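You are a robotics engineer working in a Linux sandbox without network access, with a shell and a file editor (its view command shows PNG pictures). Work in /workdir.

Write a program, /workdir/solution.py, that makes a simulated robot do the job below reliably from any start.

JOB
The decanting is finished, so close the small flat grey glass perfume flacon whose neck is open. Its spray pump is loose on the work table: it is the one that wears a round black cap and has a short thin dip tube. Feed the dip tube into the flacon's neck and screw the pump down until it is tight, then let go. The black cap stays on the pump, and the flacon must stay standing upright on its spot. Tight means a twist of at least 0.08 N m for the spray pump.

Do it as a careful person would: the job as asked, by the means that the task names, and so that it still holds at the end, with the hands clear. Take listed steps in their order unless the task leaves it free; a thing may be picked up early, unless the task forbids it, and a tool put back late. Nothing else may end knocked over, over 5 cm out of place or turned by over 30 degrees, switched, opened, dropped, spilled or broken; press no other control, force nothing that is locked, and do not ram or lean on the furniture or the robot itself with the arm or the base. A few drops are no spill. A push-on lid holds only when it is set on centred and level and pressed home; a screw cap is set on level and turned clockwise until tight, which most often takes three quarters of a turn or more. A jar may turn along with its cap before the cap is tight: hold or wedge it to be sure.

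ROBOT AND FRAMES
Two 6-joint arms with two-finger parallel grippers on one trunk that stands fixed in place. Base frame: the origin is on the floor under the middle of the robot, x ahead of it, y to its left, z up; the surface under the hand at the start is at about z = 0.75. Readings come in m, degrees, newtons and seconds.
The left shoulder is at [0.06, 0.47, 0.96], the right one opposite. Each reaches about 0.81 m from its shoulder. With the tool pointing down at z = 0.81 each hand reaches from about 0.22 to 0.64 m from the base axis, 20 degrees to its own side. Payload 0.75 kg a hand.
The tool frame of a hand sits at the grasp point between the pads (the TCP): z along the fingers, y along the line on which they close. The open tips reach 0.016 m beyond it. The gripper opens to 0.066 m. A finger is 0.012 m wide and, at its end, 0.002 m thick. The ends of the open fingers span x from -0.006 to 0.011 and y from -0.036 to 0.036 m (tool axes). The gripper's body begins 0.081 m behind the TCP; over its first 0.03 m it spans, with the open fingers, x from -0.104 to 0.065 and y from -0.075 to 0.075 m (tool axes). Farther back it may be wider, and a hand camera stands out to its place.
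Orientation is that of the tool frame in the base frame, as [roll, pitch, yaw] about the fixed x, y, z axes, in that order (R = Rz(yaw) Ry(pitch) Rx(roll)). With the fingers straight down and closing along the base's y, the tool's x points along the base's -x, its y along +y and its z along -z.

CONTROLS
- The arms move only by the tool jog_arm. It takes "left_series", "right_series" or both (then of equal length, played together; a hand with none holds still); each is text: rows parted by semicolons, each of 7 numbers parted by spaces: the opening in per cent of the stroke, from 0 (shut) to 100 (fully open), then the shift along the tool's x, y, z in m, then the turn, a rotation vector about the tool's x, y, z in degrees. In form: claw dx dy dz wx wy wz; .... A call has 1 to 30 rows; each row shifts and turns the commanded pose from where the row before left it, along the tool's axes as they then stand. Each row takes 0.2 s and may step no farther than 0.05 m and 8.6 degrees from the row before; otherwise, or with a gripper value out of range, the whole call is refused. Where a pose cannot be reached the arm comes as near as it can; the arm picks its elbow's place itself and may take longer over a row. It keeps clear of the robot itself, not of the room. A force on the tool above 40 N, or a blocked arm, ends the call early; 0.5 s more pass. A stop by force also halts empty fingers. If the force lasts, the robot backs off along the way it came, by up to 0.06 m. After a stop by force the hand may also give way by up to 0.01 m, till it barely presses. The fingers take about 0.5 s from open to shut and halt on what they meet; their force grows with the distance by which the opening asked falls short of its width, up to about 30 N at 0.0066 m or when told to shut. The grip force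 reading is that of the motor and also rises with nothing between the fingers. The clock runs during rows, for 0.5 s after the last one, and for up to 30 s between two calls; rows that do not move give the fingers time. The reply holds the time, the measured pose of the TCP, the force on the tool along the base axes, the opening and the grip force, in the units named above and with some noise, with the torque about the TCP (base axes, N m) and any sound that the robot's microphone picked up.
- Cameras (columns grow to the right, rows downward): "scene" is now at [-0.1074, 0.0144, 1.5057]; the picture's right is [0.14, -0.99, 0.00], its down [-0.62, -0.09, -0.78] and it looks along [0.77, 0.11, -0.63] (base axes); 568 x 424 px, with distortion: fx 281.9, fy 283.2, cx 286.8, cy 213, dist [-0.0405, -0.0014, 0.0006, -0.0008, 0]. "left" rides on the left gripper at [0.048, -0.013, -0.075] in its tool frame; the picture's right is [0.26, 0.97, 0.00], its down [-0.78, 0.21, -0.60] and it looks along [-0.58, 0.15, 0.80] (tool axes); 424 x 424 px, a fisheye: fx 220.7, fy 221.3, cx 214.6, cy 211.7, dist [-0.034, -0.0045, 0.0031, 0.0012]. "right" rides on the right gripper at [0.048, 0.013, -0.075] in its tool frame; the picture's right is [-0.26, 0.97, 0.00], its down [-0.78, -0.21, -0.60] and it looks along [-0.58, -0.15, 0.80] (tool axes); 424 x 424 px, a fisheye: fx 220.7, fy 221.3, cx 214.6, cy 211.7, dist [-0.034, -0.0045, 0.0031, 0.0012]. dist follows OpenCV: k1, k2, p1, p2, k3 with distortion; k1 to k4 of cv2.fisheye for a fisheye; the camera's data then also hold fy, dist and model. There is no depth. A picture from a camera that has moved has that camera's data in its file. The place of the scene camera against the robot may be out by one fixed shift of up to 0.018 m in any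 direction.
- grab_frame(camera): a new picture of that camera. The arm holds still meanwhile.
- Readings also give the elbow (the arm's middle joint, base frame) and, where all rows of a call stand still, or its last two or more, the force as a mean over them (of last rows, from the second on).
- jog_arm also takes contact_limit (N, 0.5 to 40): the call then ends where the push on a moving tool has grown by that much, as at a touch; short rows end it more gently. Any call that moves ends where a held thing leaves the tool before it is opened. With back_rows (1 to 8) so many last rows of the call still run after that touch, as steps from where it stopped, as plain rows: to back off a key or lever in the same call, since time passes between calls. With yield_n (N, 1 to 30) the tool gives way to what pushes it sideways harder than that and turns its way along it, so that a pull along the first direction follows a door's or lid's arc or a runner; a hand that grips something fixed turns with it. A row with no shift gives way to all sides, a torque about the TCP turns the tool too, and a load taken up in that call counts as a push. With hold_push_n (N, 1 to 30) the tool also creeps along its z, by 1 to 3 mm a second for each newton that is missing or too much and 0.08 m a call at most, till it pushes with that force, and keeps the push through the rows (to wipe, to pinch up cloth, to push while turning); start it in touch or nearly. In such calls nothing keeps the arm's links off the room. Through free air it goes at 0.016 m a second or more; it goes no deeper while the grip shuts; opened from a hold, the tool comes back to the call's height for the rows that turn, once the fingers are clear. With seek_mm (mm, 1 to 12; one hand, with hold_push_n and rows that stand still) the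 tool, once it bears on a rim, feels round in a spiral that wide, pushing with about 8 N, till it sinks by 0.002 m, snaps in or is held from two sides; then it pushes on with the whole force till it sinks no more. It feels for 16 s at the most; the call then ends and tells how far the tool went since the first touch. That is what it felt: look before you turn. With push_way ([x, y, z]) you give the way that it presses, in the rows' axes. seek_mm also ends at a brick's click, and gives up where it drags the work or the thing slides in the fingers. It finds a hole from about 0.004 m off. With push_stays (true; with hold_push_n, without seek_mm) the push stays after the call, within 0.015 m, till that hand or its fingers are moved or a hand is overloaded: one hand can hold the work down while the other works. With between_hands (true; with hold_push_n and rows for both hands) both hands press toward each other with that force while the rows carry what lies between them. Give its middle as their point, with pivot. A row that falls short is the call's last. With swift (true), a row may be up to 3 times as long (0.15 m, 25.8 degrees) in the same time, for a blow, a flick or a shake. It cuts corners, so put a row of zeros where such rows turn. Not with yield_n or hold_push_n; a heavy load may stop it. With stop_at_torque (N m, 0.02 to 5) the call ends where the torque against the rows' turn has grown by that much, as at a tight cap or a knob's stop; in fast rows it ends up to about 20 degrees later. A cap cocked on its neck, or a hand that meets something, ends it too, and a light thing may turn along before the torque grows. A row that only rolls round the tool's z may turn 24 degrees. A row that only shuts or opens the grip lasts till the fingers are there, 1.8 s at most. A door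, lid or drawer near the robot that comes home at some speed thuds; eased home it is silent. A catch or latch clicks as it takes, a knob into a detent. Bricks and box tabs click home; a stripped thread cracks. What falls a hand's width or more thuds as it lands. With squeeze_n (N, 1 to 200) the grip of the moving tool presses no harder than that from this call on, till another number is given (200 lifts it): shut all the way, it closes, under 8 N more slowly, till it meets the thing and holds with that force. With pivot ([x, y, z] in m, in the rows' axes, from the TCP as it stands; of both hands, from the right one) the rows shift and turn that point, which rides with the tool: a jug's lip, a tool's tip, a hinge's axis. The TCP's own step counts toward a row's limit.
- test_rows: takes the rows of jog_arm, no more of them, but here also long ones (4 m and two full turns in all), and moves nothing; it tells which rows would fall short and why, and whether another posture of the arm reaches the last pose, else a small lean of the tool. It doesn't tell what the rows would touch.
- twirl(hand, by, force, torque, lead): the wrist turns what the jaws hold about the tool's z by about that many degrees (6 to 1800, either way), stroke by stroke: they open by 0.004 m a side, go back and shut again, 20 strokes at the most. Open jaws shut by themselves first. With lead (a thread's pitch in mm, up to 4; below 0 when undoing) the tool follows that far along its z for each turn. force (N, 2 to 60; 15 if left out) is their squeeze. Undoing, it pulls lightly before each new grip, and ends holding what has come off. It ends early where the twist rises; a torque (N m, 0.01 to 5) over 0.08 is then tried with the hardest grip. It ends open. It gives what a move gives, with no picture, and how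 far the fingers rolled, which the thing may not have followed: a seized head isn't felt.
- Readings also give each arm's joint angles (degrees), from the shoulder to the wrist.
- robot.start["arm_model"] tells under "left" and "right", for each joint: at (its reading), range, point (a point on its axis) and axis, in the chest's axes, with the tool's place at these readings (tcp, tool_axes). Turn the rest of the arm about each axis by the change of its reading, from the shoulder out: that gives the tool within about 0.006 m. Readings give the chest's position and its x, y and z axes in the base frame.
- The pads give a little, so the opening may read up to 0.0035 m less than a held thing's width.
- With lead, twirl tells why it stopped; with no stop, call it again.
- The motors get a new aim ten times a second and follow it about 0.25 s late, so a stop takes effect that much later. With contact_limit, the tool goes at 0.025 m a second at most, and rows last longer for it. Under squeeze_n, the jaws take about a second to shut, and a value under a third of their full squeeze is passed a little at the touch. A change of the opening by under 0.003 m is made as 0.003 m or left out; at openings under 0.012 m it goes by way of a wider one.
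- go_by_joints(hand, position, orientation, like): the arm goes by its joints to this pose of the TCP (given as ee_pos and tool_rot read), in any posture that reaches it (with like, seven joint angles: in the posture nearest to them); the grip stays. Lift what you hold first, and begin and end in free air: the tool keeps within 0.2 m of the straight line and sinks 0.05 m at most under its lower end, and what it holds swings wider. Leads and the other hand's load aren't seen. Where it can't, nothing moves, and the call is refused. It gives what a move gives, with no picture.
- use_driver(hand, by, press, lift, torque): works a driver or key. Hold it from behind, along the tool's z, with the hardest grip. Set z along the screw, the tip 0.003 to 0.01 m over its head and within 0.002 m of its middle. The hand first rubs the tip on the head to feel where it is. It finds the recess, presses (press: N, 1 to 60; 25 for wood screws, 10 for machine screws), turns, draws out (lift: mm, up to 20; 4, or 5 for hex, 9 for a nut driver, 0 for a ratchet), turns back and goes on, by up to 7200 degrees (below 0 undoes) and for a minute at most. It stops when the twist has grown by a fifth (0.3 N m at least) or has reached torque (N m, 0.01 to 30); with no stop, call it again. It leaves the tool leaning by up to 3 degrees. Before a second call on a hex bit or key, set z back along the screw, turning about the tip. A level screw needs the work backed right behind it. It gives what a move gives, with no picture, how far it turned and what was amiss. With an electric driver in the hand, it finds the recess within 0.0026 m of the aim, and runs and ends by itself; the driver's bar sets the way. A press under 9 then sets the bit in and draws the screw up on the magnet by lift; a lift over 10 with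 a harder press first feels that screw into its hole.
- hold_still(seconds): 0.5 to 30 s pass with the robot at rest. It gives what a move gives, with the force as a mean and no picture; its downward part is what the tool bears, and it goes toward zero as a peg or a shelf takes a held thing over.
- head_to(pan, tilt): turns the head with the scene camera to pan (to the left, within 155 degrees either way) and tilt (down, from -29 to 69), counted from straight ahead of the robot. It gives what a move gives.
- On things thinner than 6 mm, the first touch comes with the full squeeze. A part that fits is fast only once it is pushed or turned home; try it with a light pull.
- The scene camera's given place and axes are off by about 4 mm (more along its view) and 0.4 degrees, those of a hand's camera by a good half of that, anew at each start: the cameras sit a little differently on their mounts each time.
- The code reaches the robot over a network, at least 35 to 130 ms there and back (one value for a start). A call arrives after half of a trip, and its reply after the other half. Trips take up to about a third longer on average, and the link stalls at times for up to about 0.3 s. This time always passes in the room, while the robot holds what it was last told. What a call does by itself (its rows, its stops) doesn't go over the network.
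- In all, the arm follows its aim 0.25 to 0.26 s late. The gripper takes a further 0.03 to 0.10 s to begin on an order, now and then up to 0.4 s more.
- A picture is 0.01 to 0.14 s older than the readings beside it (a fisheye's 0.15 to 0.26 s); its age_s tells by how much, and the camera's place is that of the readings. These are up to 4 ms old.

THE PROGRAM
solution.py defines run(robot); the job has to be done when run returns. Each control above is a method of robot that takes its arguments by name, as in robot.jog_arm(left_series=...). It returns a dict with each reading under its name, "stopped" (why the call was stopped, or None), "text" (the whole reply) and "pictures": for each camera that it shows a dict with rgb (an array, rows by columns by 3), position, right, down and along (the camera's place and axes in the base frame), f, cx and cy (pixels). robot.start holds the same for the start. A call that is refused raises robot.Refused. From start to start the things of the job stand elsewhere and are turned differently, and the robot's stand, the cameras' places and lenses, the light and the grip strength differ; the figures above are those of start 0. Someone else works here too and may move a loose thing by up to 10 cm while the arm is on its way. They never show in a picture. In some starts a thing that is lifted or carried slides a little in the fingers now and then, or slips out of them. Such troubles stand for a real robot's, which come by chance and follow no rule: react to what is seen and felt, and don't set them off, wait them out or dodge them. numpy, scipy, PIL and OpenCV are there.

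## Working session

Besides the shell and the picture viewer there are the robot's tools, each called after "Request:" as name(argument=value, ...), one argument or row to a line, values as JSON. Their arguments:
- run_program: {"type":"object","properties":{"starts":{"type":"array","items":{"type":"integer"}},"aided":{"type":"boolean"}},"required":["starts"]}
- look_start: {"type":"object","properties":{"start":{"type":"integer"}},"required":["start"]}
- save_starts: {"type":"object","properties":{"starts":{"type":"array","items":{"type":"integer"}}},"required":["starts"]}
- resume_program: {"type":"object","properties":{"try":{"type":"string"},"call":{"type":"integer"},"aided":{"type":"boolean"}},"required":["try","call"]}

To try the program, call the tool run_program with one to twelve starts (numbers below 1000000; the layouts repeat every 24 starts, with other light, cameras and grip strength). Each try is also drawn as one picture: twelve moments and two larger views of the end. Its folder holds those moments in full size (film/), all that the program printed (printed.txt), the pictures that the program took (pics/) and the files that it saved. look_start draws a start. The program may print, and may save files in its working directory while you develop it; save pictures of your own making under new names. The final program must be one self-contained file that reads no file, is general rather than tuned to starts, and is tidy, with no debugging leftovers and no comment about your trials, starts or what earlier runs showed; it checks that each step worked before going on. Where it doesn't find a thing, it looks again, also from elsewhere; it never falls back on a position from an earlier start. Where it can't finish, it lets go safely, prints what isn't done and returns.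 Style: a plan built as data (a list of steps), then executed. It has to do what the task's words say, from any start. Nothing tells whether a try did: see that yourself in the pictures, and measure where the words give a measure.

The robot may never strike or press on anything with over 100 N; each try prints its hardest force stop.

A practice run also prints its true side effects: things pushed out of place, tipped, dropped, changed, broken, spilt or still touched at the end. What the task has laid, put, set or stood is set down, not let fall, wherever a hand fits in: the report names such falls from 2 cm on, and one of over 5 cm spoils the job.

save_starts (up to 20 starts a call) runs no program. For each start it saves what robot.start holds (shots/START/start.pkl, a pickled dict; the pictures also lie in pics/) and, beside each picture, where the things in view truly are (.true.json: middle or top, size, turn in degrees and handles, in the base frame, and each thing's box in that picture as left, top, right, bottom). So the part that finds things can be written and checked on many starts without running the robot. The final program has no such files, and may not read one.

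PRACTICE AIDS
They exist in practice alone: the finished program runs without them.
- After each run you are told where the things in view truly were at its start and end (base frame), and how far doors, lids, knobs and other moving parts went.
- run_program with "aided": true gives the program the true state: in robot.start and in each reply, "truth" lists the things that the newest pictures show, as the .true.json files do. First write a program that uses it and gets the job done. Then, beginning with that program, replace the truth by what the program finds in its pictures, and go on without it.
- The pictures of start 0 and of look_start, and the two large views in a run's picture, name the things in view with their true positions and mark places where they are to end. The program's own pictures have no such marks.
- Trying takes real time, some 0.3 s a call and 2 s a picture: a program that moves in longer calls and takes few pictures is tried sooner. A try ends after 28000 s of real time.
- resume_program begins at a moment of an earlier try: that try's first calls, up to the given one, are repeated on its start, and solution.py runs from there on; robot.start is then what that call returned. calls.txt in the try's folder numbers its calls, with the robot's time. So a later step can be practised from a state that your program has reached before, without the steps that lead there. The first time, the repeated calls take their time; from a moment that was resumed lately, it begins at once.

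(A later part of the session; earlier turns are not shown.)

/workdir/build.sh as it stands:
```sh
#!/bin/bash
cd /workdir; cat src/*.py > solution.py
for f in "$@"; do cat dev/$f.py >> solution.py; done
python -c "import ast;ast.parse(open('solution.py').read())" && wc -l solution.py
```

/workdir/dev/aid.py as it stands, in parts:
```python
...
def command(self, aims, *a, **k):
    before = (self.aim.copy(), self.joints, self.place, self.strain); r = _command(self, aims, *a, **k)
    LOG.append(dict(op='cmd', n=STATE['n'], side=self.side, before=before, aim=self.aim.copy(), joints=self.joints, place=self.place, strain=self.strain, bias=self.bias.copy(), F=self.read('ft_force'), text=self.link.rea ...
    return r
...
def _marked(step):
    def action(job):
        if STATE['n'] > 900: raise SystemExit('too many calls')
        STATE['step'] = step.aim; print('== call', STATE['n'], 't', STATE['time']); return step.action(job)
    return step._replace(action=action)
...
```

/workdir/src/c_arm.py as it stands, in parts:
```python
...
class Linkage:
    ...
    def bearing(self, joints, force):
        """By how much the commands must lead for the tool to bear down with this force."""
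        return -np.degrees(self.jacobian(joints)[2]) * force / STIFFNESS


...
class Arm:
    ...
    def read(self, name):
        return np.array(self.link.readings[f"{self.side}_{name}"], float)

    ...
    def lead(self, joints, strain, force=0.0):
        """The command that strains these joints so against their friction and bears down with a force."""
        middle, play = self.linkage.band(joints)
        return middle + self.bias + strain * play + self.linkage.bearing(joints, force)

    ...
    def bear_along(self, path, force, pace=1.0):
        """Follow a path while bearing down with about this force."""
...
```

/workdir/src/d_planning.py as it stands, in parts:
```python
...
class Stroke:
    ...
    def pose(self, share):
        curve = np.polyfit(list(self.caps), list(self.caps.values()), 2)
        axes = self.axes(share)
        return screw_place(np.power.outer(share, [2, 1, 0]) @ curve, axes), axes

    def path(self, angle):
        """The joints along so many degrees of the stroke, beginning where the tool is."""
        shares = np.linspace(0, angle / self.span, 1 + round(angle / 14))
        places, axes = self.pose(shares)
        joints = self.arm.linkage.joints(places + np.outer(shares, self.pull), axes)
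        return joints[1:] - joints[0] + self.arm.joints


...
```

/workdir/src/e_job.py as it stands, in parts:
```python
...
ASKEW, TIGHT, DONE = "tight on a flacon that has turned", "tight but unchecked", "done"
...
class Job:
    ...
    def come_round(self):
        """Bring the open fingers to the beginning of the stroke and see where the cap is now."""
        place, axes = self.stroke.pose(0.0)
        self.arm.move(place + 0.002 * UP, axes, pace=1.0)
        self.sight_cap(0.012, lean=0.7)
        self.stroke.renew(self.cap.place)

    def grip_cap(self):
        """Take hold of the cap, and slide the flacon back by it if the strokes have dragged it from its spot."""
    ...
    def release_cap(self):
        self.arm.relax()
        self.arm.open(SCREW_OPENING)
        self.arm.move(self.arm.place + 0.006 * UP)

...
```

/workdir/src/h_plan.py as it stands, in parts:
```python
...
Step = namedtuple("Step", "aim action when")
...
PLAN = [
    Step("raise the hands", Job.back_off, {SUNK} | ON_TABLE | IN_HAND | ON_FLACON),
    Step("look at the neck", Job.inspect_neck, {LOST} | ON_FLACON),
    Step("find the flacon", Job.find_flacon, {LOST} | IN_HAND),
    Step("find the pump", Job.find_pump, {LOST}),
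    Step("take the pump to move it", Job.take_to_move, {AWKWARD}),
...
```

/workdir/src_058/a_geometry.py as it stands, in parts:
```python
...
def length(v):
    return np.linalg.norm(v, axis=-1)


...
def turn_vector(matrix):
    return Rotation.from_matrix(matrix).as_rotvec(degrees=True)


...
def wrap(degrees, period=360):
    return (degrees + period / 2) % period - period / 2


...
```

```bash
cd /workdir; cat src/c_arm.py; sed -n 288,318p src/e_job.py
```

```text
# ---------------------------------------------------------------- arms

FULL_OPENING = 0.066
REACH = 0.578                                           # farther out, joint friction reads as a large force
PLAY = np.array([0.16, 0.63, 0.4, 0.2, 0.2, 0.2])       # degrees by which friction holds each joint back
MOST_BIAS = np.array([0.3, 0.4, 0.7, 0.8, 0.8, 0.8])    # and by which its sag may differ from the usual
STIFFNESS = np.array([5.0, 5.4, 7.0, 1.0, 1.0, 1.0])    # N m per degree
SHOULDER = np.eye(6)[1]

Posture = namedtuple("Posture", "place axes elbow wrist")


class Linkage:
    """Kinematics of one arm, for many poses at once, with the wrist always bent the same way."""

    def __init__(self, start, side):
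        model = start["arm_model"][side]
        shoulder, elbow, wrist = np.array(model["point"])[[1, 3, 5]]
        self.sign = -1 if side == "left" else 1
        self.shoulder = np.array(start["chest position"]) + shoulder
        self.upper, self.fore = length(elbow - shoulder), length(wrist - elbow)
        self.hand = length(np.array(model["tcp"]) - wrist)
        ahead = (elbow - shoulder) @ heading(self.sign * model["at"][0])
        self.crank = np.degrees(np.arctan2(ahead, (elbow - shoulder)[2])) - model["at"][1]
        self.limits = np.delete(np.array(model["range"]), 2, 0) + [4, -4]
        self.limits[2, 0] = self.bend(REACH) + self.crank
        self.limits[4, 0] = 12

    def bend(self, distance):
        cosine = (distance ** 2 - self.upper ** 2 - self.fore ** 2) / (2 * self.upper * self.fore)
        return np.degrees(np.arccos(np.clip(cosine, -1, 1)))

    def posture(self, joints):
        q = np.moveaxis(np.asarray(joints), -1, 0)
        base = about("z", self.sign * q[0])
        elbow = self.shoulder + (base @ about("y", q[1] + self.crank))[..., 2] * self.upper
        fore = base @ about("y", q[1] + q[2])
        wrist = elbow + fore[..., 2] * self.fore
        axes = fore @ about("z", self.sign * q[3]) @ about("y", q[4]) @ about("z", self.sign * q[5])
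        return Posture(wrist + axes[..., 2] * self.hand, axes, elbow, wrist)

    def joints(self, place, axes):
        wrist = place - axes[..., 2] * self.hand - self.shoulder
        bend = self.bend(length(wrist))
        lifted = np.arctan2(self.fore * np.sin(np.radians(bend)), self.upper + self.fore * np.cos(np.radians(bend)))
        pitch = np.degrees(np.arctan2(length(wrist[..., :2]), wrist[..., 2]) - lifted)
        m = np.swapaxes(about("z", azimuth(wrist)) @ about("y", pitch + bend), -1, -2) @ axes
        return np.stack([self.sign * azimuth(wrist), pitch - self.crank, bend + self.crank,
                         self.sign * azimuth(m[..., 2]), np.degrees(np.arccos(np.clip(m[..., 2, 2], -1, 1))),
                         self.sign * np.degrees(np.arctan2(m[..., 2, 1], -m[..., 2, 0]))], -1)

    def slack(self, joints):
        """Degrees to the nearest limit; below zero where the posture is not to be used."""
        return np.minimum(joints - self.limits[:, 0], self.limits[:, 1] - joints).min(-1)

    def jacobian(self, joints):
        """Shift (m) and turn (degrees) of the tool for each degree of each joint."""
        now, moved = self.posture(joints), self.posture(joints + 0.01 * np.eye(6))
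        return np.hstack([moved.place - now.place, turn_vector(moved.axes @ now.axes.T)]).T / 0.01

    def band(self, joints):
        """The middle and the half width of the commands that leave these joints standing.

        The shoulder sags and sticks the more, the farther out it carries the wrist."""
        out = length((self.posture(joints).wrist - self.shoulder)[:2])
        return joints + SHOULDER * (0.72 - 2.8 * out), PLAY + SHOULDER * 1.1 * out

    def bearing(self, joints, force):
        """By how much the commands must lead for the tool to bear down with this force."""
        return -np.degrees(self.jacobian(joints)[2]) * force / STIFFNESS


class Link:
    """The robot and its latest readings."""

    def __init__(self, robot):
        self.robot, self.readings = robot, robot.start

    def call(self, control, **arguments):
        try:
            reply = getattr(self.robot, control)(**arguments)
        except self.robot.Refused as refusal:
            raise Setback(f"{control} was refused: {refusal}") from refusal
        self.readings = {**self.readings, **reply}
        return reply

    def picture(self, camera):
        return self.call("grab_frame", camera=camera)["pictures"][camera]


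class Arm:
    """One arm, steered by its joints so that their play and sag can be allowed for."""

    def __init__(self, link, side):
        self.link, self.side = link, side
        self.linkage = Linkage(link.robot.start, side)
        self.camera = np.array([0.048, 0.013 * self.linkage.sign, -0.075])
        self.opening = min(float(self.read("gripper_width")), FULL_OPENING)
        self.load = None            # the held pump, in the tool's frame
        self.aim = self.joints      # the joints as commanded
        self.bias = np.zeros(6)     # how far the friction's band has been found to be off
        self.mounting = mounting_error(View(link.robot.start["pictures"][side], self.hand))
        self.tilt = np.eye(3)       # how the true vertical leans in this arm's readings, over the flacon

    def read(self, name):
        return np.array(self.link.readings[f"{self.side}_{name}"], float)

    @property
    def place(self):
        return self.read("ee_pos")

    @property
    def axes(self):
        return Rotation.from_euler("xyz", self.read("tool_rot"), degrees=True).as_matrix()

    @property
    def hand(self):
        return self.place, self.axes, float(self.read("gripper_width"))

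    @property
    def joints(self):
        """The joint readings, refined by the finer reading of the tool's place."""
        joints = np.delete(self.read("joint angles"), 2)
        miss = self.place - self.linkage.posture(joints).place
        system = np.vstack([self.linkage.jacobian(joints)[:3] * 1000, np.eye(6)])
        return joints + np.linalg.lstsq(system, np.r_[miss * 1000, np.zeros(6)], rcond=None)[0]

    @property
    def strain(self):
        """Where each command lies within the friction's band: at -1 or 1 the joint is about to move."""
        middle, play = self.linkage.band(self.joints)
        return (self.aim - middle - self.bias) / play

    def in_base(self, sight):
        return Sight(self.place + self.axes @ sight.place, self.axes @ sight.axes, sight.score)

    def in_tool(self, sight):
        return Sight((sight.place - self.place) @ self.axes, self.axes.T @ sight.axes, sight.score)

    def view(self):
        picture = self.link.picture(self.side)
        return View(picture, self.hand, self.axes @ self.mounting)

    def rows(self, aims, pace):
        """Rows that lead the command through these joint values, at a share of the greatest pace."""
        joints = [self.aim]
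        for aim in aims:
            fine = self.linkage.posture(np.linspace(joints[-1], aim, 9))
            shift = length(np.diff(fine.place, axis=0)).max() * 8
            twist = length(turn_vector(fine.axes[1:] @ fine.axes[:-1].transpose(0, 2, 1))).max() * 8
            count = max(shift / 0.045, twist / 8.2, np.abs(aim - joints[-1]).max() / 10) / pace
            joints.extend(np.linspace(joints[-1], aim, max(1, int(np.ceil(count))) + 1)[1:])
        places, axes, _, _ = self.linkage.posture(np.array(joints))
        return [[*((places[i + 1] - places[i]) @ axes[i]), *turn_vector(axes[i].T @ axes[i + 1])]
                for i in range(len(joints) - 1)]

    def command(self, aims, pace=1.0, rest=1, **options):
        """Send the command through these joint values; returns why it was stopped, or None."""
        claw = 100 * self.opening / FULL_OPENING
        rows = [" ".join(f"{v:.6f}" for v in (claw, *row)) for row in self.rows(aims, pace) + [[0] * 6] * rest]
        stopped = None
        while rows and not stopped:
            series = {f"{self.side}_series": ";".join(rows[:30])}
            stopped, rows = self.link.call("jog_arm", **series, **options)["stopped"], rows[30:]
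        if len(aims):
            self.aim = np.array(aims[-1])
        if stopped or np.abs(self.aim - self.joints).max() > 12:
            self.aim = self.joints
        return stopped

    def lead(self, joints, strain, force=0.0):
        """The command that strains these joints so against their friction and bears down with a force."""
        middle, play = self.linkage.band(joints)
        return middle + self.bias + strain * play + self.linkage.bearing(joints, force)

    def follow(self, path, pace=1.0):
        """Draw the joints along a path, taking up their play wherever they reverse."""
        last, strain, aims = self.joints, self.strain, []
        for joints in path:
            way, far = np.sign(joints - last), np.abs(joints - last)
            needed = np.where(far > 1, way, np.where(far > 0.03, way * np.maximum(way * strain, 0.85), strain))
            if np.abs(needed - strain).max() > 1 and far.max() > 0.6:
                aims.append(self.lead(last, needed))
            aims.append(self.lead(joints, needed))
            last, strain = joints, needed
        stopped = self.command(aims, pace)
        if stopped:
            raise Setback(f"the {self.side} arm was stopped: {stopped}")
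        if length(self.linkage.posture(last).place - self.place) > 0.012:
            raise Setback(f"something holds the {self.side} arm back")
        self.bias = np.clip(self.bias + 0.35 * (far > 1) * np.clip(last - self.joints, -1, 1), -MOST_BIAS, MOST_BIAS)

    def bear_along(self, path, force, pace=1.0):
        """Follow a path while bearing down with about this force."""
        path = np.array([self.joints, *path])
        speed = np.gradient(path, axis=0) if len(path) > 1 else np.zeros((1, 6))
        loaded, moving = np.sign(self.linkage.bearing(path[0], force)), np.clip(np.abs(speed) / 0.15 - 0.5, 0, 1)
        strains = moving * np.sign(speed) + (1 - moving) * loaded
        stopped = self.command([self.lead(*pair, force) for pair in zip(path, strains)], pace, swift=pace > 1)
        if stopped:
            raise Setback(f"the {self.side} arm was stopped: {stopped}")

    def relax(self):
        """Take the push off the tool without moving it."""
        self.command([self.lead(self.joints, np.clip(self.strain, -0.6, 0.6) * (1 - SHOULDER))])

    def line(self, place, axes):
        """The joints along a straight line from where the tool is."""
        twist = turn_vector(axes @ self.axes.T)
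        count = int(np.ceil(max(1, length(place - self.place) / 0.025, length(twist) / 8)))
        share = np.arange(1, count + 1)[:, None] / count
        return self.linkage.joints(self.place + share * (place - self.place), turn(share * twist) @ self.axes)

    def reaches(self, path):
        jumps = np.abs(np.diff([self.joints, *path], axis=0)).max()
        return self.linkage.slack(path).min() >= min(-9, self.linkage.slack(self.joints) - 1) and jumps < 60

    def rise(self, height):
        """Bring the tool up to this height: straight where the arm can, else by the shoulder alone."""
        for level in np.arange(height, self.place[2], -0.03)[::-1]:
            path = self.line(np.r_[self.place[:2], level], self.axes)
            lift = (level - self.place[2]) / self.linkage.jacobian(self.joints)[2, 1]
            self.follow(path if self.reaches(path) else [self.joints + lift * SHOULDER], 0.6)

    def move(self, place, axes=None, within=None, pace=0.6):
        """Move in a straight line, and then trim the pose until it is right to `within` metres."""
        axes = self.axes if axes is None else axes
        path = self.line(place, axes)
        if not self.reaches(path):
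            raise Setback(f"the {self.side} arm cannot reach there")
        self.follow(path, pace)
        for _ in range(4 if within else 0):
            if length(place - self.place) < within and length(turn_vector(axes @ self.axes.T)) < 1.2:
                break
            self.trim(place, axes)

    def trim(self, place, axes):
        """A small step toward a pose that avoids reversing the stickiest joints."""
        joints, strain = self.joints, self.strain
        weights = np.repeat([1 / 0.0003, 1 / 0.5], 3)
        system = np.vstack([self.linkage.jacobian(joints) * weights[:, None], 0.7 * np.eye(6)])
        wanted = np.r_[np.r_[place - self.place, turn_vector(axes @ self.axes.T)] * weights, np.zeros(6)]
        options = []
        for used in ([0, 1, 2, 3, 4, 5], [0, 2, 3, 4, 5], [0, 3, 4, 5]):
            change = np.zeros(6)
            change[used] = np.linalg.lstsq(system[:, used], wanted, rcond=None)[0]
            reversing = (change * strain < -0.02) @ [0, 4, 1, 0, 0, 0]
            options.append((((system @ change - wanted) ** 2).sum() + reversing, change))
        self.follow([joints + min(options, key=lambda option: option[0])[1]])

    def lower(self, most, step=0.002, pose=None, way=UP):
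        """Go down in short steps, along a line through a pose, until something bears the tool; returns whether it does."""
        start, stalls = self.place, 0
        through, axes = pose or (start, self.axes)
        for _ in range(int(most / step) + 12):
            height = self.place[2]
            if stalls == 2 or start[2] - height > most - step / 2:
                break
            (self.trim if self.strain[1] > 0.7 else self.move)(through + (height - step - through[2]) * way, axes)
            stalls = stalls + 1 if height - self.place[2] < 0.4 * step and self.strain[1] > 1.25 else 0
        return start[2] - self.place[2] < most - step / 2

    def open(self, opening):
        if abs(opening - self.opening) > 0.001:
            self.opening, self.load = opening, None
            self.command([], rest=2)

    def shut(self, force):
        self.opening = 0.0
        if self.command([], squeeze_n=force):
            self.command([], squeeze_n=force)

    def holds_cap(self):
        """The pads give a little on the cap; the flacon's body would keep them a millimetre wider than this."""
        return self.opening == 0 and 0.017 < self.read("gripper_width") < 0.0215
        """Set the held pump down where it will lie well for the feeding grip."""
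        arm, (spots, tubes, costs) = self.arm, self.staging_spots()
        tube = arm.in_tool(self.see_load(arm.view())).axes[:, 2]
        grip = np.clip(np.degrees(np.arcsin(tube[2])), -50, 45), 180 * (tube[0] > 0)
        best = cheapest(costs + self.grip_cost(arm, spots, tubes, *grip), "lay the pump down")
        spot, axes = spots[best], grip_pose(spots[best], tubes[best], *grip)[1]
        self.park(self.other(arm))
        self.travel(arm, spot - axes @ arm.load.place + HOVER * UP, axes)
        self.see_load(arm.view())
        arm.move(spot - axes @ arm.load.place + 0.012 * UP, axes)
        if not arm.lower(0.035, 0.0025):
            raise Setback("the table does not take the pump")
        arm.relax()
        self.pump, self.state = arm.in_base(arm.load), LOST
        arm.open(2 * CAP_RADIUS + 0.006)
        arm.open(PICK_OPENING)
        arm.move(arm.place + HOVER * UP)
        self.sight_pump(arm.view())
        self.judge_lie()

    def judge_lie(self):
        self.state = HANDY if min(plan.cost for plan in self.plan_feed_grip()) < 8 else AWKWARD

    def take_to_move(self):
        self.pick_up(self.plan_carry, CARRIED)

    def take_to_feed(self):
        self.feeds_in_grip = 0
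        self.pick_up(self.plan_feed_grip, HELD)

    # ---- feeding the tube into the neck
```

```bash
cd /workdir; cat src/d_planning.py; cat dev/exp14.py; cat dev/exp11.py
```

```text
# ---------------------------------------------------------------- planning

DECK_EDGE, DECK_TOP = 0.22, 0.795       # the robot's own platform
CAP_TOP = TABLE + FLACON_HEIGHT + SEATED + CAP_HALF + 0.002
CLUTTER_TOP = 0.93                      # whatever is not bare wood may stand this high
MAT_BORDER, OVERHANG = 0.03, 0.02       # ahead it begins with a flat mat; at the sides rims may jut out
GLARE = 40                              # looking this way, the lamp's reflection hides the white tube
PAD = np.array([0.001, 0.0, 0.009])     # where the cap's middle lies between the fingers
PICK_OPENING = 0.036
HOVER = 0.075                           # this far over a grip the hand clears the flacon
FEED_SLANT = 35                         # the lean of the grip that can stand the pump upright

# Balls that cover a finger (outward from the pad, along z, radius) and the rest of a hand (x, y, z, radius).
FINGER_BALLS = np.array([[0.002, 0.010, 0.006], [0.005, -0.002, 0.008], [0.007, -0.017, 0.011],
                         [0.011, -0.036, 0.016], [0.015, -0.060, 0.022]])
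HAND_BALLS = np.array([[0, y, -0.097, 0.024] for y in (-0.055, -0.02, 0.02, 0.055)] + [
    [0.048, 0, -0.090, 0.022], [-0.05, 0, -0.115, 0.025], [-0.083, 0, -0.105, 0.028],
    [0, 0, -0.14, 0.04], [0, 0, -0.2, 0.045]])
TIP_CORNERS = np.array(list(product((-0.006, 0.011), (-0.02, 0.02), (0.016,))))
FINGERTIPS = 4                          # so many of the balls come first and may reach the table


def balls(arm, joints, opening, load=None):
    """Centres and radii of balls that cover an arm, the wider the less sure their place is."""
    place, axes, elbow, wrist = arm.linkage.posture(joints)
    half = max(opening / 2, CAP_RADIUS)
    hand = np.vstack([[[0.002, side * (half + y), z, r] for y, z, r in FINGER_BALLS for side in (1, -1)],
                      HAND_BALLS])
    if load:
        hand = np.vstack([hand, [*load.place, CAP_HALF], [*(load.place + TUBE_END * load.axes[:, 2]), 0.002]])
    centres = place[..., None, :] + hand[:, :3] @ np.swapaxes(axes, -1, -2)
    forearm = wrist[..., None, :] + np.linspace(0.25, 1, 4)[:, None] * (elbow - wrist)[..., None, :]
    radii = hand[:, 3] + np.minimum(0.05 * length(hand[:, :3]), 0.008)
    return np.concatenate([centres, forearm], -2), np.r_[radii, [0.05] * 4]


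def gap_between(first, second):
    """The least gap between two sets of balls."""
    distances = length(first[0][..., :, None, :] - second[0][..., None, :, :])
    return (distances - first[1][:, None] - second[1]).min((-1, -2))


def shortfall(value, wanted, scale):
    return (np.maximum(wanted - value, 0) / scale) ** 2


def upward(axes):
    """The way by which a tool rises by one metre and keeps what it leaves midway between its fingers."""
    way = UP - axes[..., 2:, 1] * axes[..., 1]
    return way / np.maximum(way[..., 2:], 0.5)


class Table:
    """What stands in the arms' way: the clutter round the bare wood, the robot's deck and the flacon."""

    def __init__(self, view):
        self.flacon = None
        self.chart(view)

    def chart(self, view):
        grid = table_map((0.4, 0.0), (0.45, 0.6), TABLE)
        wood = cv2.morphologyEx(np.uint8(view.wood(view.project(grid)) > 0.2), cv2.MORPH_OPEN, disc(0.008))
        bare = cv2.morphologyEx(wood, cv2.MORPH_CLOSE, np.ones_like(disc(0.045))) | (grid[..., 0] < DECK_EDGE + 0.04)
        inside, outside = (cv2.distanceTransform(np.uint8(m), cv2.DIST_L2, 5) for m in (bare, 1 - bare))
        self.corner, self.free = grid[0, 0, :2], (inside - outside) * MAP_STEP

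    def room(self, points):
        """The level distance to the nearest clutter."""
        cells = np.clip((points[..., :2] - self.corner) / MAP_STEP, 0, np.array(self.free.shape) - 1).astype(int)
        return self.free[cells[..., 0], cells[..., 1]]

    def from_flacon(self, points):
        half = np.array([FLACON_HALF_WIDTH, FLACON_HALF_DEPTH])
        local = (points - self.flacon.place) @ about("z", azimuth(self.flacon.axes[:, 0]))
        aside = np.maximum(np.abs(local[..., :2]) - half, 0)
        return np.hypot(length(aside), np.maximum(points[..., 2] - TABLE - FLACON_HEIGHT + 0.006, 0))

    def gap_to_cap(self, cover):
        """The least gap between a set of balls and a pump that may stand on the flacon's neck."""
        spot = self.flacon.place[:2] if self.flacon else (-1, 0)
        return gap_between(cover, (np.array([[*spot, CAP_TOP - CAP_HALF]]), np.array([0.018])))

    def gap(self, cover, flacon=True):
        """The least gap between a set of balls and anything that stands here."""
        centres, radii = cover
        x, z = centres[..., 0], centres[..., 2]
        room = self.room(centres) + np.interp(np.abs(centres[..., 1]), (0.2, 0.25), (MAT_BORDER, -OVERHANG))
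        gaps = [np.where(np.arange(len(radii)) < FINGERTIPS, 1.0, z - TABLE),
                np.hypot(np.maximum(x - DECK_EDGE, 0), np.maximum(z - DECK_TOP, 0)),
                np.hypot(np.maximum(room, 0), np.maximum(z - CLUTTER_TOP, 0))]
        if flacon and self.flacon:
            gaps.append(self.from_flacon(centres))
        return (np.min(gaps, 0) - radii).min(-1)

    def cost(self, arm, places, axes, opening, rise=0.0, flacon=True):
        """How awkward tool poses are, together with the poses `rise` above them; infinite where they cannot be."""
        total = 0
        for height in {0.0, rise / 2, rise}:
            joints = arm.linkage.joints(places + height * upward(axes), axes)
            slack, gap = arm.linkage.slack(joints), self.gap(balls(arm, joints, opening), flacon)
            here = (shortfall(slack, 12, 8) + shortfall(joints[..., 4], 28, 12)
                    + shortfall(gap, 0.02, 0.008) + shortfall(gap, 0.007, 0.002))
            total = np.maximum(total, np.where((slack > 0) & (gap > -0.003), here, np.inf))
        return total


def lowest_tip(axes):
    """How far the lowest fingertip lies over the tool's origin."""
    return (TIP_CORNERS @ axes[..., 2, :, None])[..., 0].min(-1)


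def grip_pose(cap, tube, slant, spin, roll=0.0):
    """Tool poses that take a lying pump by its cap, slanted toward the tube and rolled about it."""
    axes = about("z", tube) @ about("x", roll) @ leaning(0.0, slant, spin)
    places = cap - axes @ PAD
    lowest = lowest_tip(axes) - axes[..., 2, :] @ PAD + CAP_RADIUS
    return places + axes[..., 2] * (np.maximum(0.0015 - lowest, 0) / axes[..., 2, 2])[..., None], axes


def feed_pose(mouth, toward, height):
    """Tool poses that hold the pump upright with the cap's middle this far over the mouth."""
    axes = leaning(toward, 90.0 - FEED_SLANT)
    return mouth + height * UP - axes @ PAD, axes


def screw_place(cap, axes):
    """Where the tool grips the upright cap, high enough to keep the fingertips off the flacon."""
    return cap + 0.007 * UP - axes @ PAD


class Hole:
    """The odds of where a hole truly lies, as offsets from the place at which it was seen."""

    def __init__(self, clearance):
        self.clearance = clearance
        self.spots = offsets(0.003 + clearance, 0.4 * clearance) @ np.eye(3)[:2]
        self.odds = 1 / (1 + (length(self.spots) / 0.0018) ** 2) ** 2

    def fits(self, offset):
        return np.exp(-(length((self.spots - offset)[..., :2]) / self.clearance) ** 2)

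    def likeliest(self):
        return self.spots[np.argmax(self.fits(self.spots[:, None]) @ self.odds)]

    def missed(self, offset):
        self.odds *= 1 - 0.9 * self.fits(offset)


class Stroke:
    """A clockwise turn of a tool about the upright cap, corrected by how the hand's camera sees the cap along it."""

    def __init__(self, arm, first, span):
        self.arm, self.first, self.span = arm, first, span
        self.caps, self.leans = {}, {}  # what was seen at each share of the stroke
        self.drift = np.zeros(3)        # how far the flacon has been dragged from its spot
        self.pull = np.zeros(3)

    def axes(self, share):
        return self.arm.tilt @ about("z", -self.span * np.asarray(share)) @ self.first

    def learn(self, share, eye, cap):
        """Take in one of three sightings of the cap; only its lean across the line of sight is trusted."""
        across = unit(np.cross(UP, cap.place - eye))
        self.drift = self.drift + (cap.place - self.caps.get(share, cap.place)) * LEVEL / 3
        self.caps[share], self.leans[share] = cap.place, (across[:2], across @ cap.axes[:, 2])
        sides, leans = map(np.array, zip(*self.leans.values()))
        lean = np.linalg.solve(sides.T @ sides + 0.05 * np.eye(2), sides.T @ leans)
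        self.arm.tilt = turn(np.degrees(np.cross(UP, np.r_[lean, 1.0])))

    def shift(self, way):
        self.caps = {share: place + way for share, place in self.caps.items()}
        self.drift = self.drift + way * LEVEL

    def renew(self, cap):
        """Begin at the cap's new place, and from now on pull against the way that it was dragged."""
        dragged = cap - self.caps[0.0]
        self.shift(dragged)
        self.pull = np.clip(self.pull - 0.9 * dragged, -0.007, 0.007) * LEVEL

    def pose(self, share):
        curve = np.polyfit(list(self.caps), list(self.caps.values()), 2)
        axes = self.axes(share)
        return screw_place(np.power.outer(share, [2, 1, 0]) @ curve, axes), axes

    def path(self, angle):
        """The joints along so many degrees of the stroke, beginning where the tool is."""
        shares = np.linspace(0, angle / self.span, 1 + round(angle / 14))
        places, axes = self.pose(shares)
        joints = self.arm.linkage.joints(places + np.outer(shares, self.pull), axes)
        return joints[1:] - joints[0] + self.arm.joints


def viewpoints(arm, target):
    """Tool poses that have the target in the part of the hand's picture beyond the fingers, and the lines of sight."""
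    toward, lean, spin, distance = choices(range(0, 360, 15), range(0, 81, 10), (0, 180), (0.13, 0.16, 0.2, 0.25))
    axes = leaning(toward, lean, spin)
    sight = unit([0.033, 0, 0.016] - arm.camera) * distance[:, None]
    return target - apply(axes, arm.camera + sight), axes, apply(axes, sight)


def elevation(sight):
    return np.degrees(np.arcsin(-unit(sight)[..., 2]))


def dazzle(sight):
    """How much a line of sight runs into the glare on the table."""
    return shortfall(np.hypot(wrap(azimuth(sight) - GLARE), 0.7 * (elevation(sight) - 25)), 45, 10)


def cheapest(costs, what):
    if not np.isfinite(np.min(costs)):
        raise Setback(f"there is no room or reach to {what}")
    return np.unravel_index(np.argmin(costs), np.shape(costs))


def route(table, arm, other, goal):
    """Joint corners of the shortest way to a goal that stays high and clear of the table's things and the other arm."""
    def exits(joints):
        place, axes, _, _ = arm.linkage.posture(joints)
        options = [joints - [0, lift, 0, 0, 0, 0] for lift in (0, 5, 12, 22, 35)]
        options += list(arm.linkage.joints(place + np.outer([0.06, 0.12], 0.5 * UP - axes[:, 2]), axes))
        return [q for q in options if q is options[0] or (arm.linkage.slack(q) > -9 and np.abs(q - joints).max() < 50)]

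    start, others = arm.joints, balls(other, other.joints, other.opening, other.load)
    ways = []
    for out, back in product(exits(start), exits(goal)):
        corners = np.array([start, out, back, goal])
        path = np.vstack([np.linspace(a, b, n) for a, b, n in zip(corners, corners[1:], (5, 30, 5))])
        cover = balls(arm, path, arm.opening, arm.load)
        lowest = (cover[0][..., 2] - cover[1]).min(-1) - CAP_TOP
        gaps = np.array([table.gap(cover), gap_between(cover, others), lowest, table.gap_to_cap(cover)])
        wanted = np.minimum(np.minimum(gaps[:, :1], gaps[:, -1:]) - 0.002, 0.025)
        lack = np.maximum(wanted - gaps, 0).max()
        unease = shortfall(gaps[3, 5:-5], 0.07, 0.004).mean() + shortfall(lowest[5:-5], 0.02, 0.006).mean()
        ways.append((1e4 * lack + unease + np.abs(np.diff(corners, axis=0)).max(1).sum(), lack, corners[1:]))
    _, lack, corners = min(ways, key=lambda way: way[0])
    if lack > 0.015:
        raise Setback(f"the {arm.side} arm has no clear way")
    return corners

def tq(arm, n=7):
    T = []
    for _ in range(n): arm.command([], rest=1); T.append(-arm.read('ft_torque') @ arm.axes[:, 2])
    return np.mean(T)
def roll(arm, degrees, pace=1.0):
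    sign = np.sign(arm.linkage.jacobian(arm.joints)[5, 5])
    return arm.command([arm.aim - np.eye(6)[5] * degrees * sign], pace)
def rel(job):
    job.arm.view(); t = STATE['truth']
    return (t['C'][1], t['F'][1], t['C'][0][2])
def series(job, what, steps, look=True):
    arm = job.arm; a = rel(job) if look else 0; T = [tq(arm)]
    for s in steps: roll(arm, s); T.append(tq(arm))
    b = rel(job) if look else 0
    print('TEST', what, np.round(np.array(T) * 100).astype(int), 'cap %d fl %d z%d' % (wrap(a[0] - b[0]), wrap(a[1] - b[1]), b[2] * 1e3 + .5) if look else '', 'Fz %.0f' % arm.read('ft_force')[2])
def torque_test(job):
    arm = job.arm; job.state = TIGHT
    series(job, 'free cw', [5, 2, 2], False); series(job, 'free ccw', [-5, -2, -2], False)
    job.grip_cap(); arm.bear_along([], 9)
    series(job, 'cw', [1, 1, 2, 4, 8, 16, 16])
    series(job, 'ccw', [-1, -1, -1, -1, -2, -2, -4, -4, -8, -8, -16])
    series(job, 'cw again', [4, 4, 8, 8, 8, 8, 8, 8, 16])
    job.release_cap()
PLAN[:] = [s if 'face' not in s.aim else _marked(Step('torque test', torque_test, {ASKEW})) for s in PLAN]

def lift_test(job):
    arm = job.arm; job.grip_cap(); start = arm.place; arm.view()
    arm.move(start + 0.012 * UP); arm.view(); t = STATE['truth']
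    print('TEST lifted', _mm(arm.place - start), 'LATCHED' if t['C'][0][2] - t['F'][0][2] < 0.038 else 'OFF', t['C'][0][2], t['F'][0][2])
    arm.move(start); job.release_cap()
PLAN.insert([s.aim for s in PLAN].index('let go'), _marked(Step('lift test', lift_test, {TIGHT})))
```

```bash
cd /workdir; cat dev/aid.py; ls runs/060_start*/ | head -40; cat src/a_geometry.py | head -60
```

```text
# ======== development wrapper
import pickle, traceback, sys
np.set_printoptions(precision=4, suppress=True, linewidth=170)
LOG = []; STATE = {'n': 0, 'truth': {}, 'time': 0}
NAMES = {'small perfume flacon': 'F', 'round flacon cap': 'C', 'spray pump': 'P'}
def _mm(v): return np.round(np.asarray(v) * 1000, 1)
_call = Link.call
def call(self, control, **a):
    r = _call(self, control, **a); STATE['n'] += 1; STATE['time'] = self.readings.get('time')
    T = {}
    for t in r.get('truth') or []:
        if t['name'] in NAMES:
            k = NAMES[t['name']]
            if k == 'P':
                c = [x for x in r['truth'] if x['name'] == 'round flacon cap']
                if not c or length(np.array(c[0]['centre']) - t['centre']) > 0.035: continue
            T[k] = (np.array(t['centre']), t['yaw'], t['tilt'])
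    if control == 'grab_frame':
        STATE['truth'] = T
        for p in r['pictures'].values(): p['n'] = STATE['n']; p['cam'] = a['camera']; p['truth'] = T; p['boxes'] = {NAMES[t['name']]: t.get('box') for t in r.get('truth') or [] if NAMES.get(t['name']) in T and length(np.array(t['centre']) - T[NAMES[t['name']]][0]) < 1e-6}
        print('  [%d t=%.0f] %s' % (STATE['n'], STATE['time'], a['camera']), ' '.join('%s%s y%.0f t%.0f' % (k, _mm(v[0]).astype(int), v[1], v[2]) for k, v in sorted(T.items())))
    elif r.get('stopped') or r.get('sound'): print('  [%d] stop' % STATE['n'], r.get('stopped'), r.get('sound'))
    odd = [l for l in r.get('text', '').split('\n') if l and not l.startswith(('left', 'right', 'time:', 'chest', 'head', 'truth'))]
    if odd and control != 'grab_frame': print('  [%d] TEXT' % STATE['n'], ' | '.join(odd)[:300])
    return r
Link.call = call
def _kind(score): return 'flacon' if score in (body_score, open_score) else 'closed' if score is closed_score else 'pump'
_refine = refine
def refine(score, view, guess, *a, **k):
    s = _refine(score, view, guess, *a, **k); kind = _kind(score); T = view.picture.get('truth', {})
    t = T.get('F' if kind != 'pump' else 'C'); e = _mm(s.place - t[0] - (0.026 * UP if kind != 'pump' else 0)) if t else None
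    if not STATE.get('seek'): print('      %s %.2f moved %s err %s ax %s' % (kind, s.score, _mm(s.place - guess.place), e, s.axes[:, 2].round(2)), 'yaw %.0f' % wrap(azimuth(s.axes[:, 0]) - t[1], 180) if t and kind != 'pump' else '')
    if not STATE.get('seek'): LOG.append(dict(op='refine', kind=kind, n=view.picture.get('n'), guess=tuple(guess), args=a, kw=getattr(score, 'keywords', {}), out=tuple(s), step=STATE.get('step')))
    return s
_seek = seek
def seek(score, view, guess, *a, **k):
    STATE['seek'] = True; s = _seek(score, view, guess, *a, **k); STATE['seek'] = False; kind = _kind(score); T = view.picture.get('truth', {})
    t = T.get('F' if kind != 'pump' else 'C'); e = _mm(s.place - t[0] - (0.026 * UP if kind != 'pump' else 0)) if t else None
    print('      seek %s %.2f moved %s err %s ax %s' % (kind, s.score, _mm(s.place - guess.place), e, s.axes[:, 2].round(2)))
    LOG.append(dict(op='seek', kind=kind, n=view.picture.get('n'), guess=tuple(guess), args=a, out=tuple(s), step=STATE.get('step')))
    return s
PICS = {}
def _logged(f, kind):
    def g(view, centre, half):
        r = f(view, centre, half); s = r[0]
        print('      search %s %.2f/%.2f %s az %.0f' % (kind, s.score, r[1].score if len(r) > 1 else 0, _mm(s.place), azimuth(s.axes[:, 0 if kind == 'flacon' else 2])))
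        LOG.append(dict(op='search', kind=kind, n=view.picture.get('n'), args=(centre, half), out=tuple(s), step=STATE.get('step')))
        return r
    return g
search_pump, search_flacon = _logged(search_pump, 'pump'), _logged(search_flacon, 'flacon')
_view = View.__init__
def _init(self, picture, hand=None, correction=0.0):
    _view(self, picture, hand, correction); picture = dict(picture, hand=hand, position=self.eye); PICS[picture.get('n', -len(PICS))] = picture
_mount = mounting_error
def mounting_error(view):
    e = _mount(view); print('  mounting', _mm(e)); return e
_seek_open = seek_open
def seek_open(view, guess):
    STATE['seek'] = True; s = _seek_open(view, guess); STATE['seek'] = False; t = view.picture.get('truth', {}).get('F')
    print('      seek open %.2f moved %s err %s ax %s' % (s.score, _mm(s.place - guess.place), _mm(s.place - t[0] - 0.026 * UP) if t else None, s.axes[:, 2].round(2)))
    LOG.append(dict(op='seek', kind='flacon', n=view.picture.get('n'), guess=tuple(guess), args=(), out=tuple(s), step=STATE.get('step'))); return s
View.__init__ = _init
def _trace(cls, name, show):
    f = getattr(cls, name)
    def g(self, *a, **k):
        r = f(self, *a, **k); print('   ', name, show(self, r, *a)); return r
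    setattr(cls, name, g)
_best = lambda s, r: [(round(float(p[0]), 1), p[1].side, [int(x) for x in p[2]]) for a in s.arms for p in [min((p for p in r if p[1] is a), key=lambda p: p[0])]]
_trace(Job, 'plan_carry', _best)
_trace(Job, 'plan_feed_grip', _best)
_trace(Job, 'plan_feed', lambda s, r: (r[0], r[1].round(3), r[2][:, 2].round(2), r[2][:, 0].round(2)))
_trace(Arm, 'shut', lambda s, r, f: (s.side, float(s.read('gripper_width')), float(s.read('grip_force')), s.place, s.read('ft_force')))
_sight_mouth = Job.sight_mouth
def sight_mouth(self, shown):
    n0 = len(LOG); r = _sight_mouth(self, shown)
    T = STATE['truth']; out = '    sight_mouth way %s tube %s' % (_mm(r[0]), r[1].round(3)); true = None
    if len(T) == 3:
        true = T['F'][0] + 0.026 * UP - T['C'][0], unit(T['P'][0] - T['C'][0])
        out += ' TRUE %s %s t%s ERR %s' % (_mm(true[0]), true[1].round(2), T['C'][2], _mm(r[0] - true[0]))
    LOG.append(dict(op='mouth', n=STATE['n'], first=n0, shown=shown, out=r, true=true)); print(out)
    return (true[0], r[1]) if CHEAT and true else r
Job.sight_mouth = sight_mouth
_trace(Job, 'plan_stroke', lambda s, r: (r.arm.side, r.span, r.first[:, 2].round(2), r.first[:, 0].round(2)))
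_trace(Stroke, 'learn', lambda s, r, *a: 'lean %.1f tilt %s drift %s' % (np.degrees(s.leans[a[0]][1]), turn_vector(s.arm.tilt).round(1), _mm(s.drift)))
_trace(Job, 'twist', lambda s, r, *a: 'followed %.0f spun %.0f turned %.0f %s' % (r, s.spun, s.turned, np.round(a, 1)))
_trace(Job, 'seat_collar', lambda s, r, h: 'over by %.1f' % (1e3 * (s.arm.place[2] - h)))
_trace(Job, 'capped', lambda s, r, v, *a: '%s cap %.2f body %.2f' % (r, mark(capped_score, v, *s.table.flacon[:2]), mark(body_score, v, *s.table.flacon[:2])))
_trace(Arm, 'move', lambda s, r, p, *a: '%s to %s miss %s F %s call %d' % (s.side, _mm(p), _mm(s.place - p), s.read('ft_force').round(0), STATE['n']) if not STATE.get('lower') else '\b')
_lower = Arm.lower
def lower(self, *a, **k):
    STATE['lower'] = True; out = sys.stdout; sys.stdout = open('/dev/null', 'w'); z = self.place[2]
    try: r = _lower(self, *a, **k)
    finally: STATE['lower'] = False; sys.stdout = out
    print('    lower', r, 'by %.1f' % ((z - self.place[2]) * 1e3), _mm(self.place), self.read('ft_force').round(0), 'call', STATE['n']); return r
Arm.lower = lower
def _pushy(name):
    f = getattr(Arm, name)
    def g(self, *a, **k):
        F = self.read('ft_force').round(0); z = _mm(self.place); r = f(self, *a, **k); print('   ', name, z, F, '->', _mm(self.place), self.read('ft_force').round(0), 'strain', self.strain.round(1), 'call', STATE['n'])
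        if name == 'bear_along':
            T = [self.read('ft_torque')]
            for _ in range(EXTRA): self.command([], rest=1); T.append(self.read('ft_torque'))
            LOG.append(dict(op='bear', n=STATE['n'], T=np.array(T), F=self.read('ft_force'), axes=self.axes, place=self.place, joints=self.joints, strain=self.strain, rows=len(a[0]), grip=float(self.read('grip_force')), side=self.side))
        if PEEK and name == 'bear_along': self.link.call('grab_frame', camera=self.side)
        return r
    setattr(Arm, name, g)
_pushy('relax'); _pushy('bear_along')
_command = Arm.command
def command(self, aims, *a, **k):
    before = (self.aim.copy(), self.joints, self.place, self.strain); r = _command(self, aims, *a, **k)
    LOG.append(dict(op='cmd', n=STATE['n'], side=self.side, before=before, aim=self.aim.copy(), joints=self.joints, place=self.place, strain=self.strain, bias=self.bias.copy(), F=self.read('ft_force'), text=self.link.readings.get('text', '')[:200]))
    return r
Arm.command = command
def _marked(step):
    def action(job):
        if STATE['n'] > 900: raise SystemExit('too many calls')
        STATE['step'] = step.aim; print('== call', STATE['n'], 't', STATE['time']); return step.action(job)
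    return step._replace(action=action)
PLAN[:] = [_marked(s) for s in PLAN]
_run = run
def run(robot):
    out = sys.stdout; sys.stdout = open('debug.txt', 'w')
    try:
        if robot.start['time'] > 1: resume(robot)
        _run(robot)
    except BaseException: traceback.print_exc(file=sys.stdout)
    finally:
        pickle.dump((LOG, PICS), open('log.pkl', 'wb')); sys.stdout.close(); sys.stdout = out
        print(''.join(open('debug.txt').readlines()[-1:])[:200])

def resume(robot):
    aims = {}; print(robot.start.keys())
    if 'arm_model' not in robot.start: robot.start['arm_model'] = pickle.load(open('/workdir/shots/0/start.pkl', 'rb'))['arm_model']
    for side in ('left', 'right'):
        place = np.array(robot.start[side + '_ee_pos']) + 0.02 * UP; rot = robot.start[side + '_tool_rot']
        r = robot.go_by_joints(hand=side, position=list(place), orientation=list(rot), like=list(robot.start[side + '_joint angles'])); robot.start.update(r)
        aims[side] = Linkage(robot.start, side).joints(place, Rotation.from_euler('xyz', rot, degrees=True).as_matrix())
    robot.start['pictures'] = {c: robot.grab_frame(camera=c)['pictures'][c] for c in ('scene', 'left', 'right')}
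    _init = Job.__init__
    def init(self, robot):
        _init(self, robot); self.state = ON_NECK
        for arm in self.arms: arm.aim = aims[arm.side]; print(arm.side, 'strain', arm.strain)
        F = [t for t in robot.grab_frame(camera='left')['truth'] + robot.grab_frame(camera='right')['truth'] if t['name'] == 'small perfume flacon'][0]
        self.table.flacon = Sight(np.array(F['centre']) + 0.026 * UP + [0.004, -0.004, 0], about('z', F['yaw']), 1)
        self.feeds = [0]
    Job.__init__ = init
EXTRA = 0; CHEAT = False; PEEK = False
runs/060_start56/:
calls.txt
debug.txt
film
film.png
log.pkl
pics
printed.txt
solution.py

runs/060_start59/:
calls.txt
debug.txt
film
film.png
log.pkl
pics
printed.txt
solution.py

runs/060_start61/:
calls.txt
debug.txt
film
film.png
log.pkl
pics
printed.txt
solution.py

runs/060_start67/:
calls.txt
debug.txt
film
film.png
log.pkl
pics
printed.txt
solution.py
"""Close the small perfume flacon: feed its spray pump into the neck and screw it tight."""
from collections import namedtuple
from functools import partial
from itertools import product

import cv2
import numpy as np
from scipy.linalg import block_diag
from scipy.spatial.transform import Rotation

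UP = np.array([0.0, 0.0, 1.0])
LEVEL = np.array([1.0, 1.0, 0.0])
TABLE = 0.75

# The pump, measured along its axis from the middle of its black cap.
CAP_RADIUS, CAP_HALF, HOUSING_END, TUBE_END = 0.011, 0.014, 0.022, 0.047
# The flacon, measured from the middle of its mouth.
FLACON_HEIGHT, FLACON_HALF_WIDTH, FLACON_HALF_DEPTH = 0.052, 0.027, 0.0115
SEATED = 0.008          # height of the cap's middle over the mouth when the pump sits on the thread


class Setback(Exception):
    """A step did not work out."""


# ---------------------------------------------------------------- geometry

def unit(v):
    v = np.asarray(v, float)
    return v / np.linalg.norm(v, axis=-1, keepdims=True)


def length(v):
    return np.linalg.norm(v, axis=-1)


def turn(vector):
    """Rotation matrix of a rotation vector in degrees."""
    return Rotation.from_rotvec(vector, degrees=True).as_matrix()


def turn_vector(matrix):
    return Rotation.from_matrix(matrix).as_rotvec(degrees=True)


def about(axis, degrees):
    """Rotation matrices about one of the base axes."""
    angle = np.radians(np.asarray(degrees, float))
    k = "xyz".index(axis)
    i, j = (k + 1) % 3, (k + 2) % 3
    matrix = np.zeros(angle.shape + (3, 3))
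    matrix[..., k, k] = 1
    matrix[..., i, i] = matrix[..., j, j] = np.cos(angle)
    matrix[..., j, i], matrix[..., i, j] = np.sin(angle), -np.sin(angle)
    return matrix


def apply(matrix, vector):
    return (matrix @ np.asarray(vector, float)[..., None])[..., 0]
```

```bash
cd /workdir; cat > dev/exp15.py <<'EOF'

def stop_test(job, thr, step, push=9, grip=True, angle=60):
    arm, st = job.arm, job.stroke; t0 = STATE['truth']
    if grip: job.grip_cap(); arm.bear_along([], push)
    shares = np.linspace(0, angle / st.span, 1 + round(angle / step)); places, axes = st.pose(shares)
    joints = arm.linkage.joints(places, axes); path = np.array([arm.joints, *(joints[1:] - joints[0] + arm.joints)])
    speed = np.gradient(path, axis=0); force = push if grip else 0
    loaded, moving = np.sign(arm.linkage.bearing(path[0], force)), np.clip(np.abs(speed) / 0.15 - 0.5, 0, 1)
    strains = moving * np.sign(speed) + (1 - moving) * loaded
    a0 = arm.axes; aims = [arm.lead(*pair, force) for pair in zip(path, strains)][1:]
    stopped = arm.command(aims, 3.1, swift=step > 8, stop_at_torque=thr)
    got = length(turn_vector(arm.axes @ a0.T)); T = arm.read('ft_torque')[2]
    if grip: job.release_cap()
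    job.come_round(); t1 = STATE['truth']
    print('TEST', 'grip' if grip else 'free', 'push', push, 'step', step, 'thr', thr, 'STOP' if stopped else '----', 'turned %.0f Tz %.2f cap %.0f fl %.0f' % (got, T, wrap(t0['C'][1] - t1['C'][1]), wrap(t0['F'][1] - t1['F'][1])), stopped)
    return stopped
def torque_test(job):
    job.state = TIGHT
    for step in (4, 22):
        for thr in (0.02, 0.04, 0.06, 0.08):
            if not stop_test(job, thr, step, grip=False): break
    for step in (4, 8, 14, 22):
        for thr in (0.05, 0.08, 0.11, 0.15, 0.2):
            if not stop_test(job, thr, step, 12): break
PLAN[:] = [s if 'face' not in s.aim else _marked(Step('torque test', torque_test, {ASKEW})) for s in PLAN]
EOF
./build.sh aid exp15
```

```text
1892 solution.py
```

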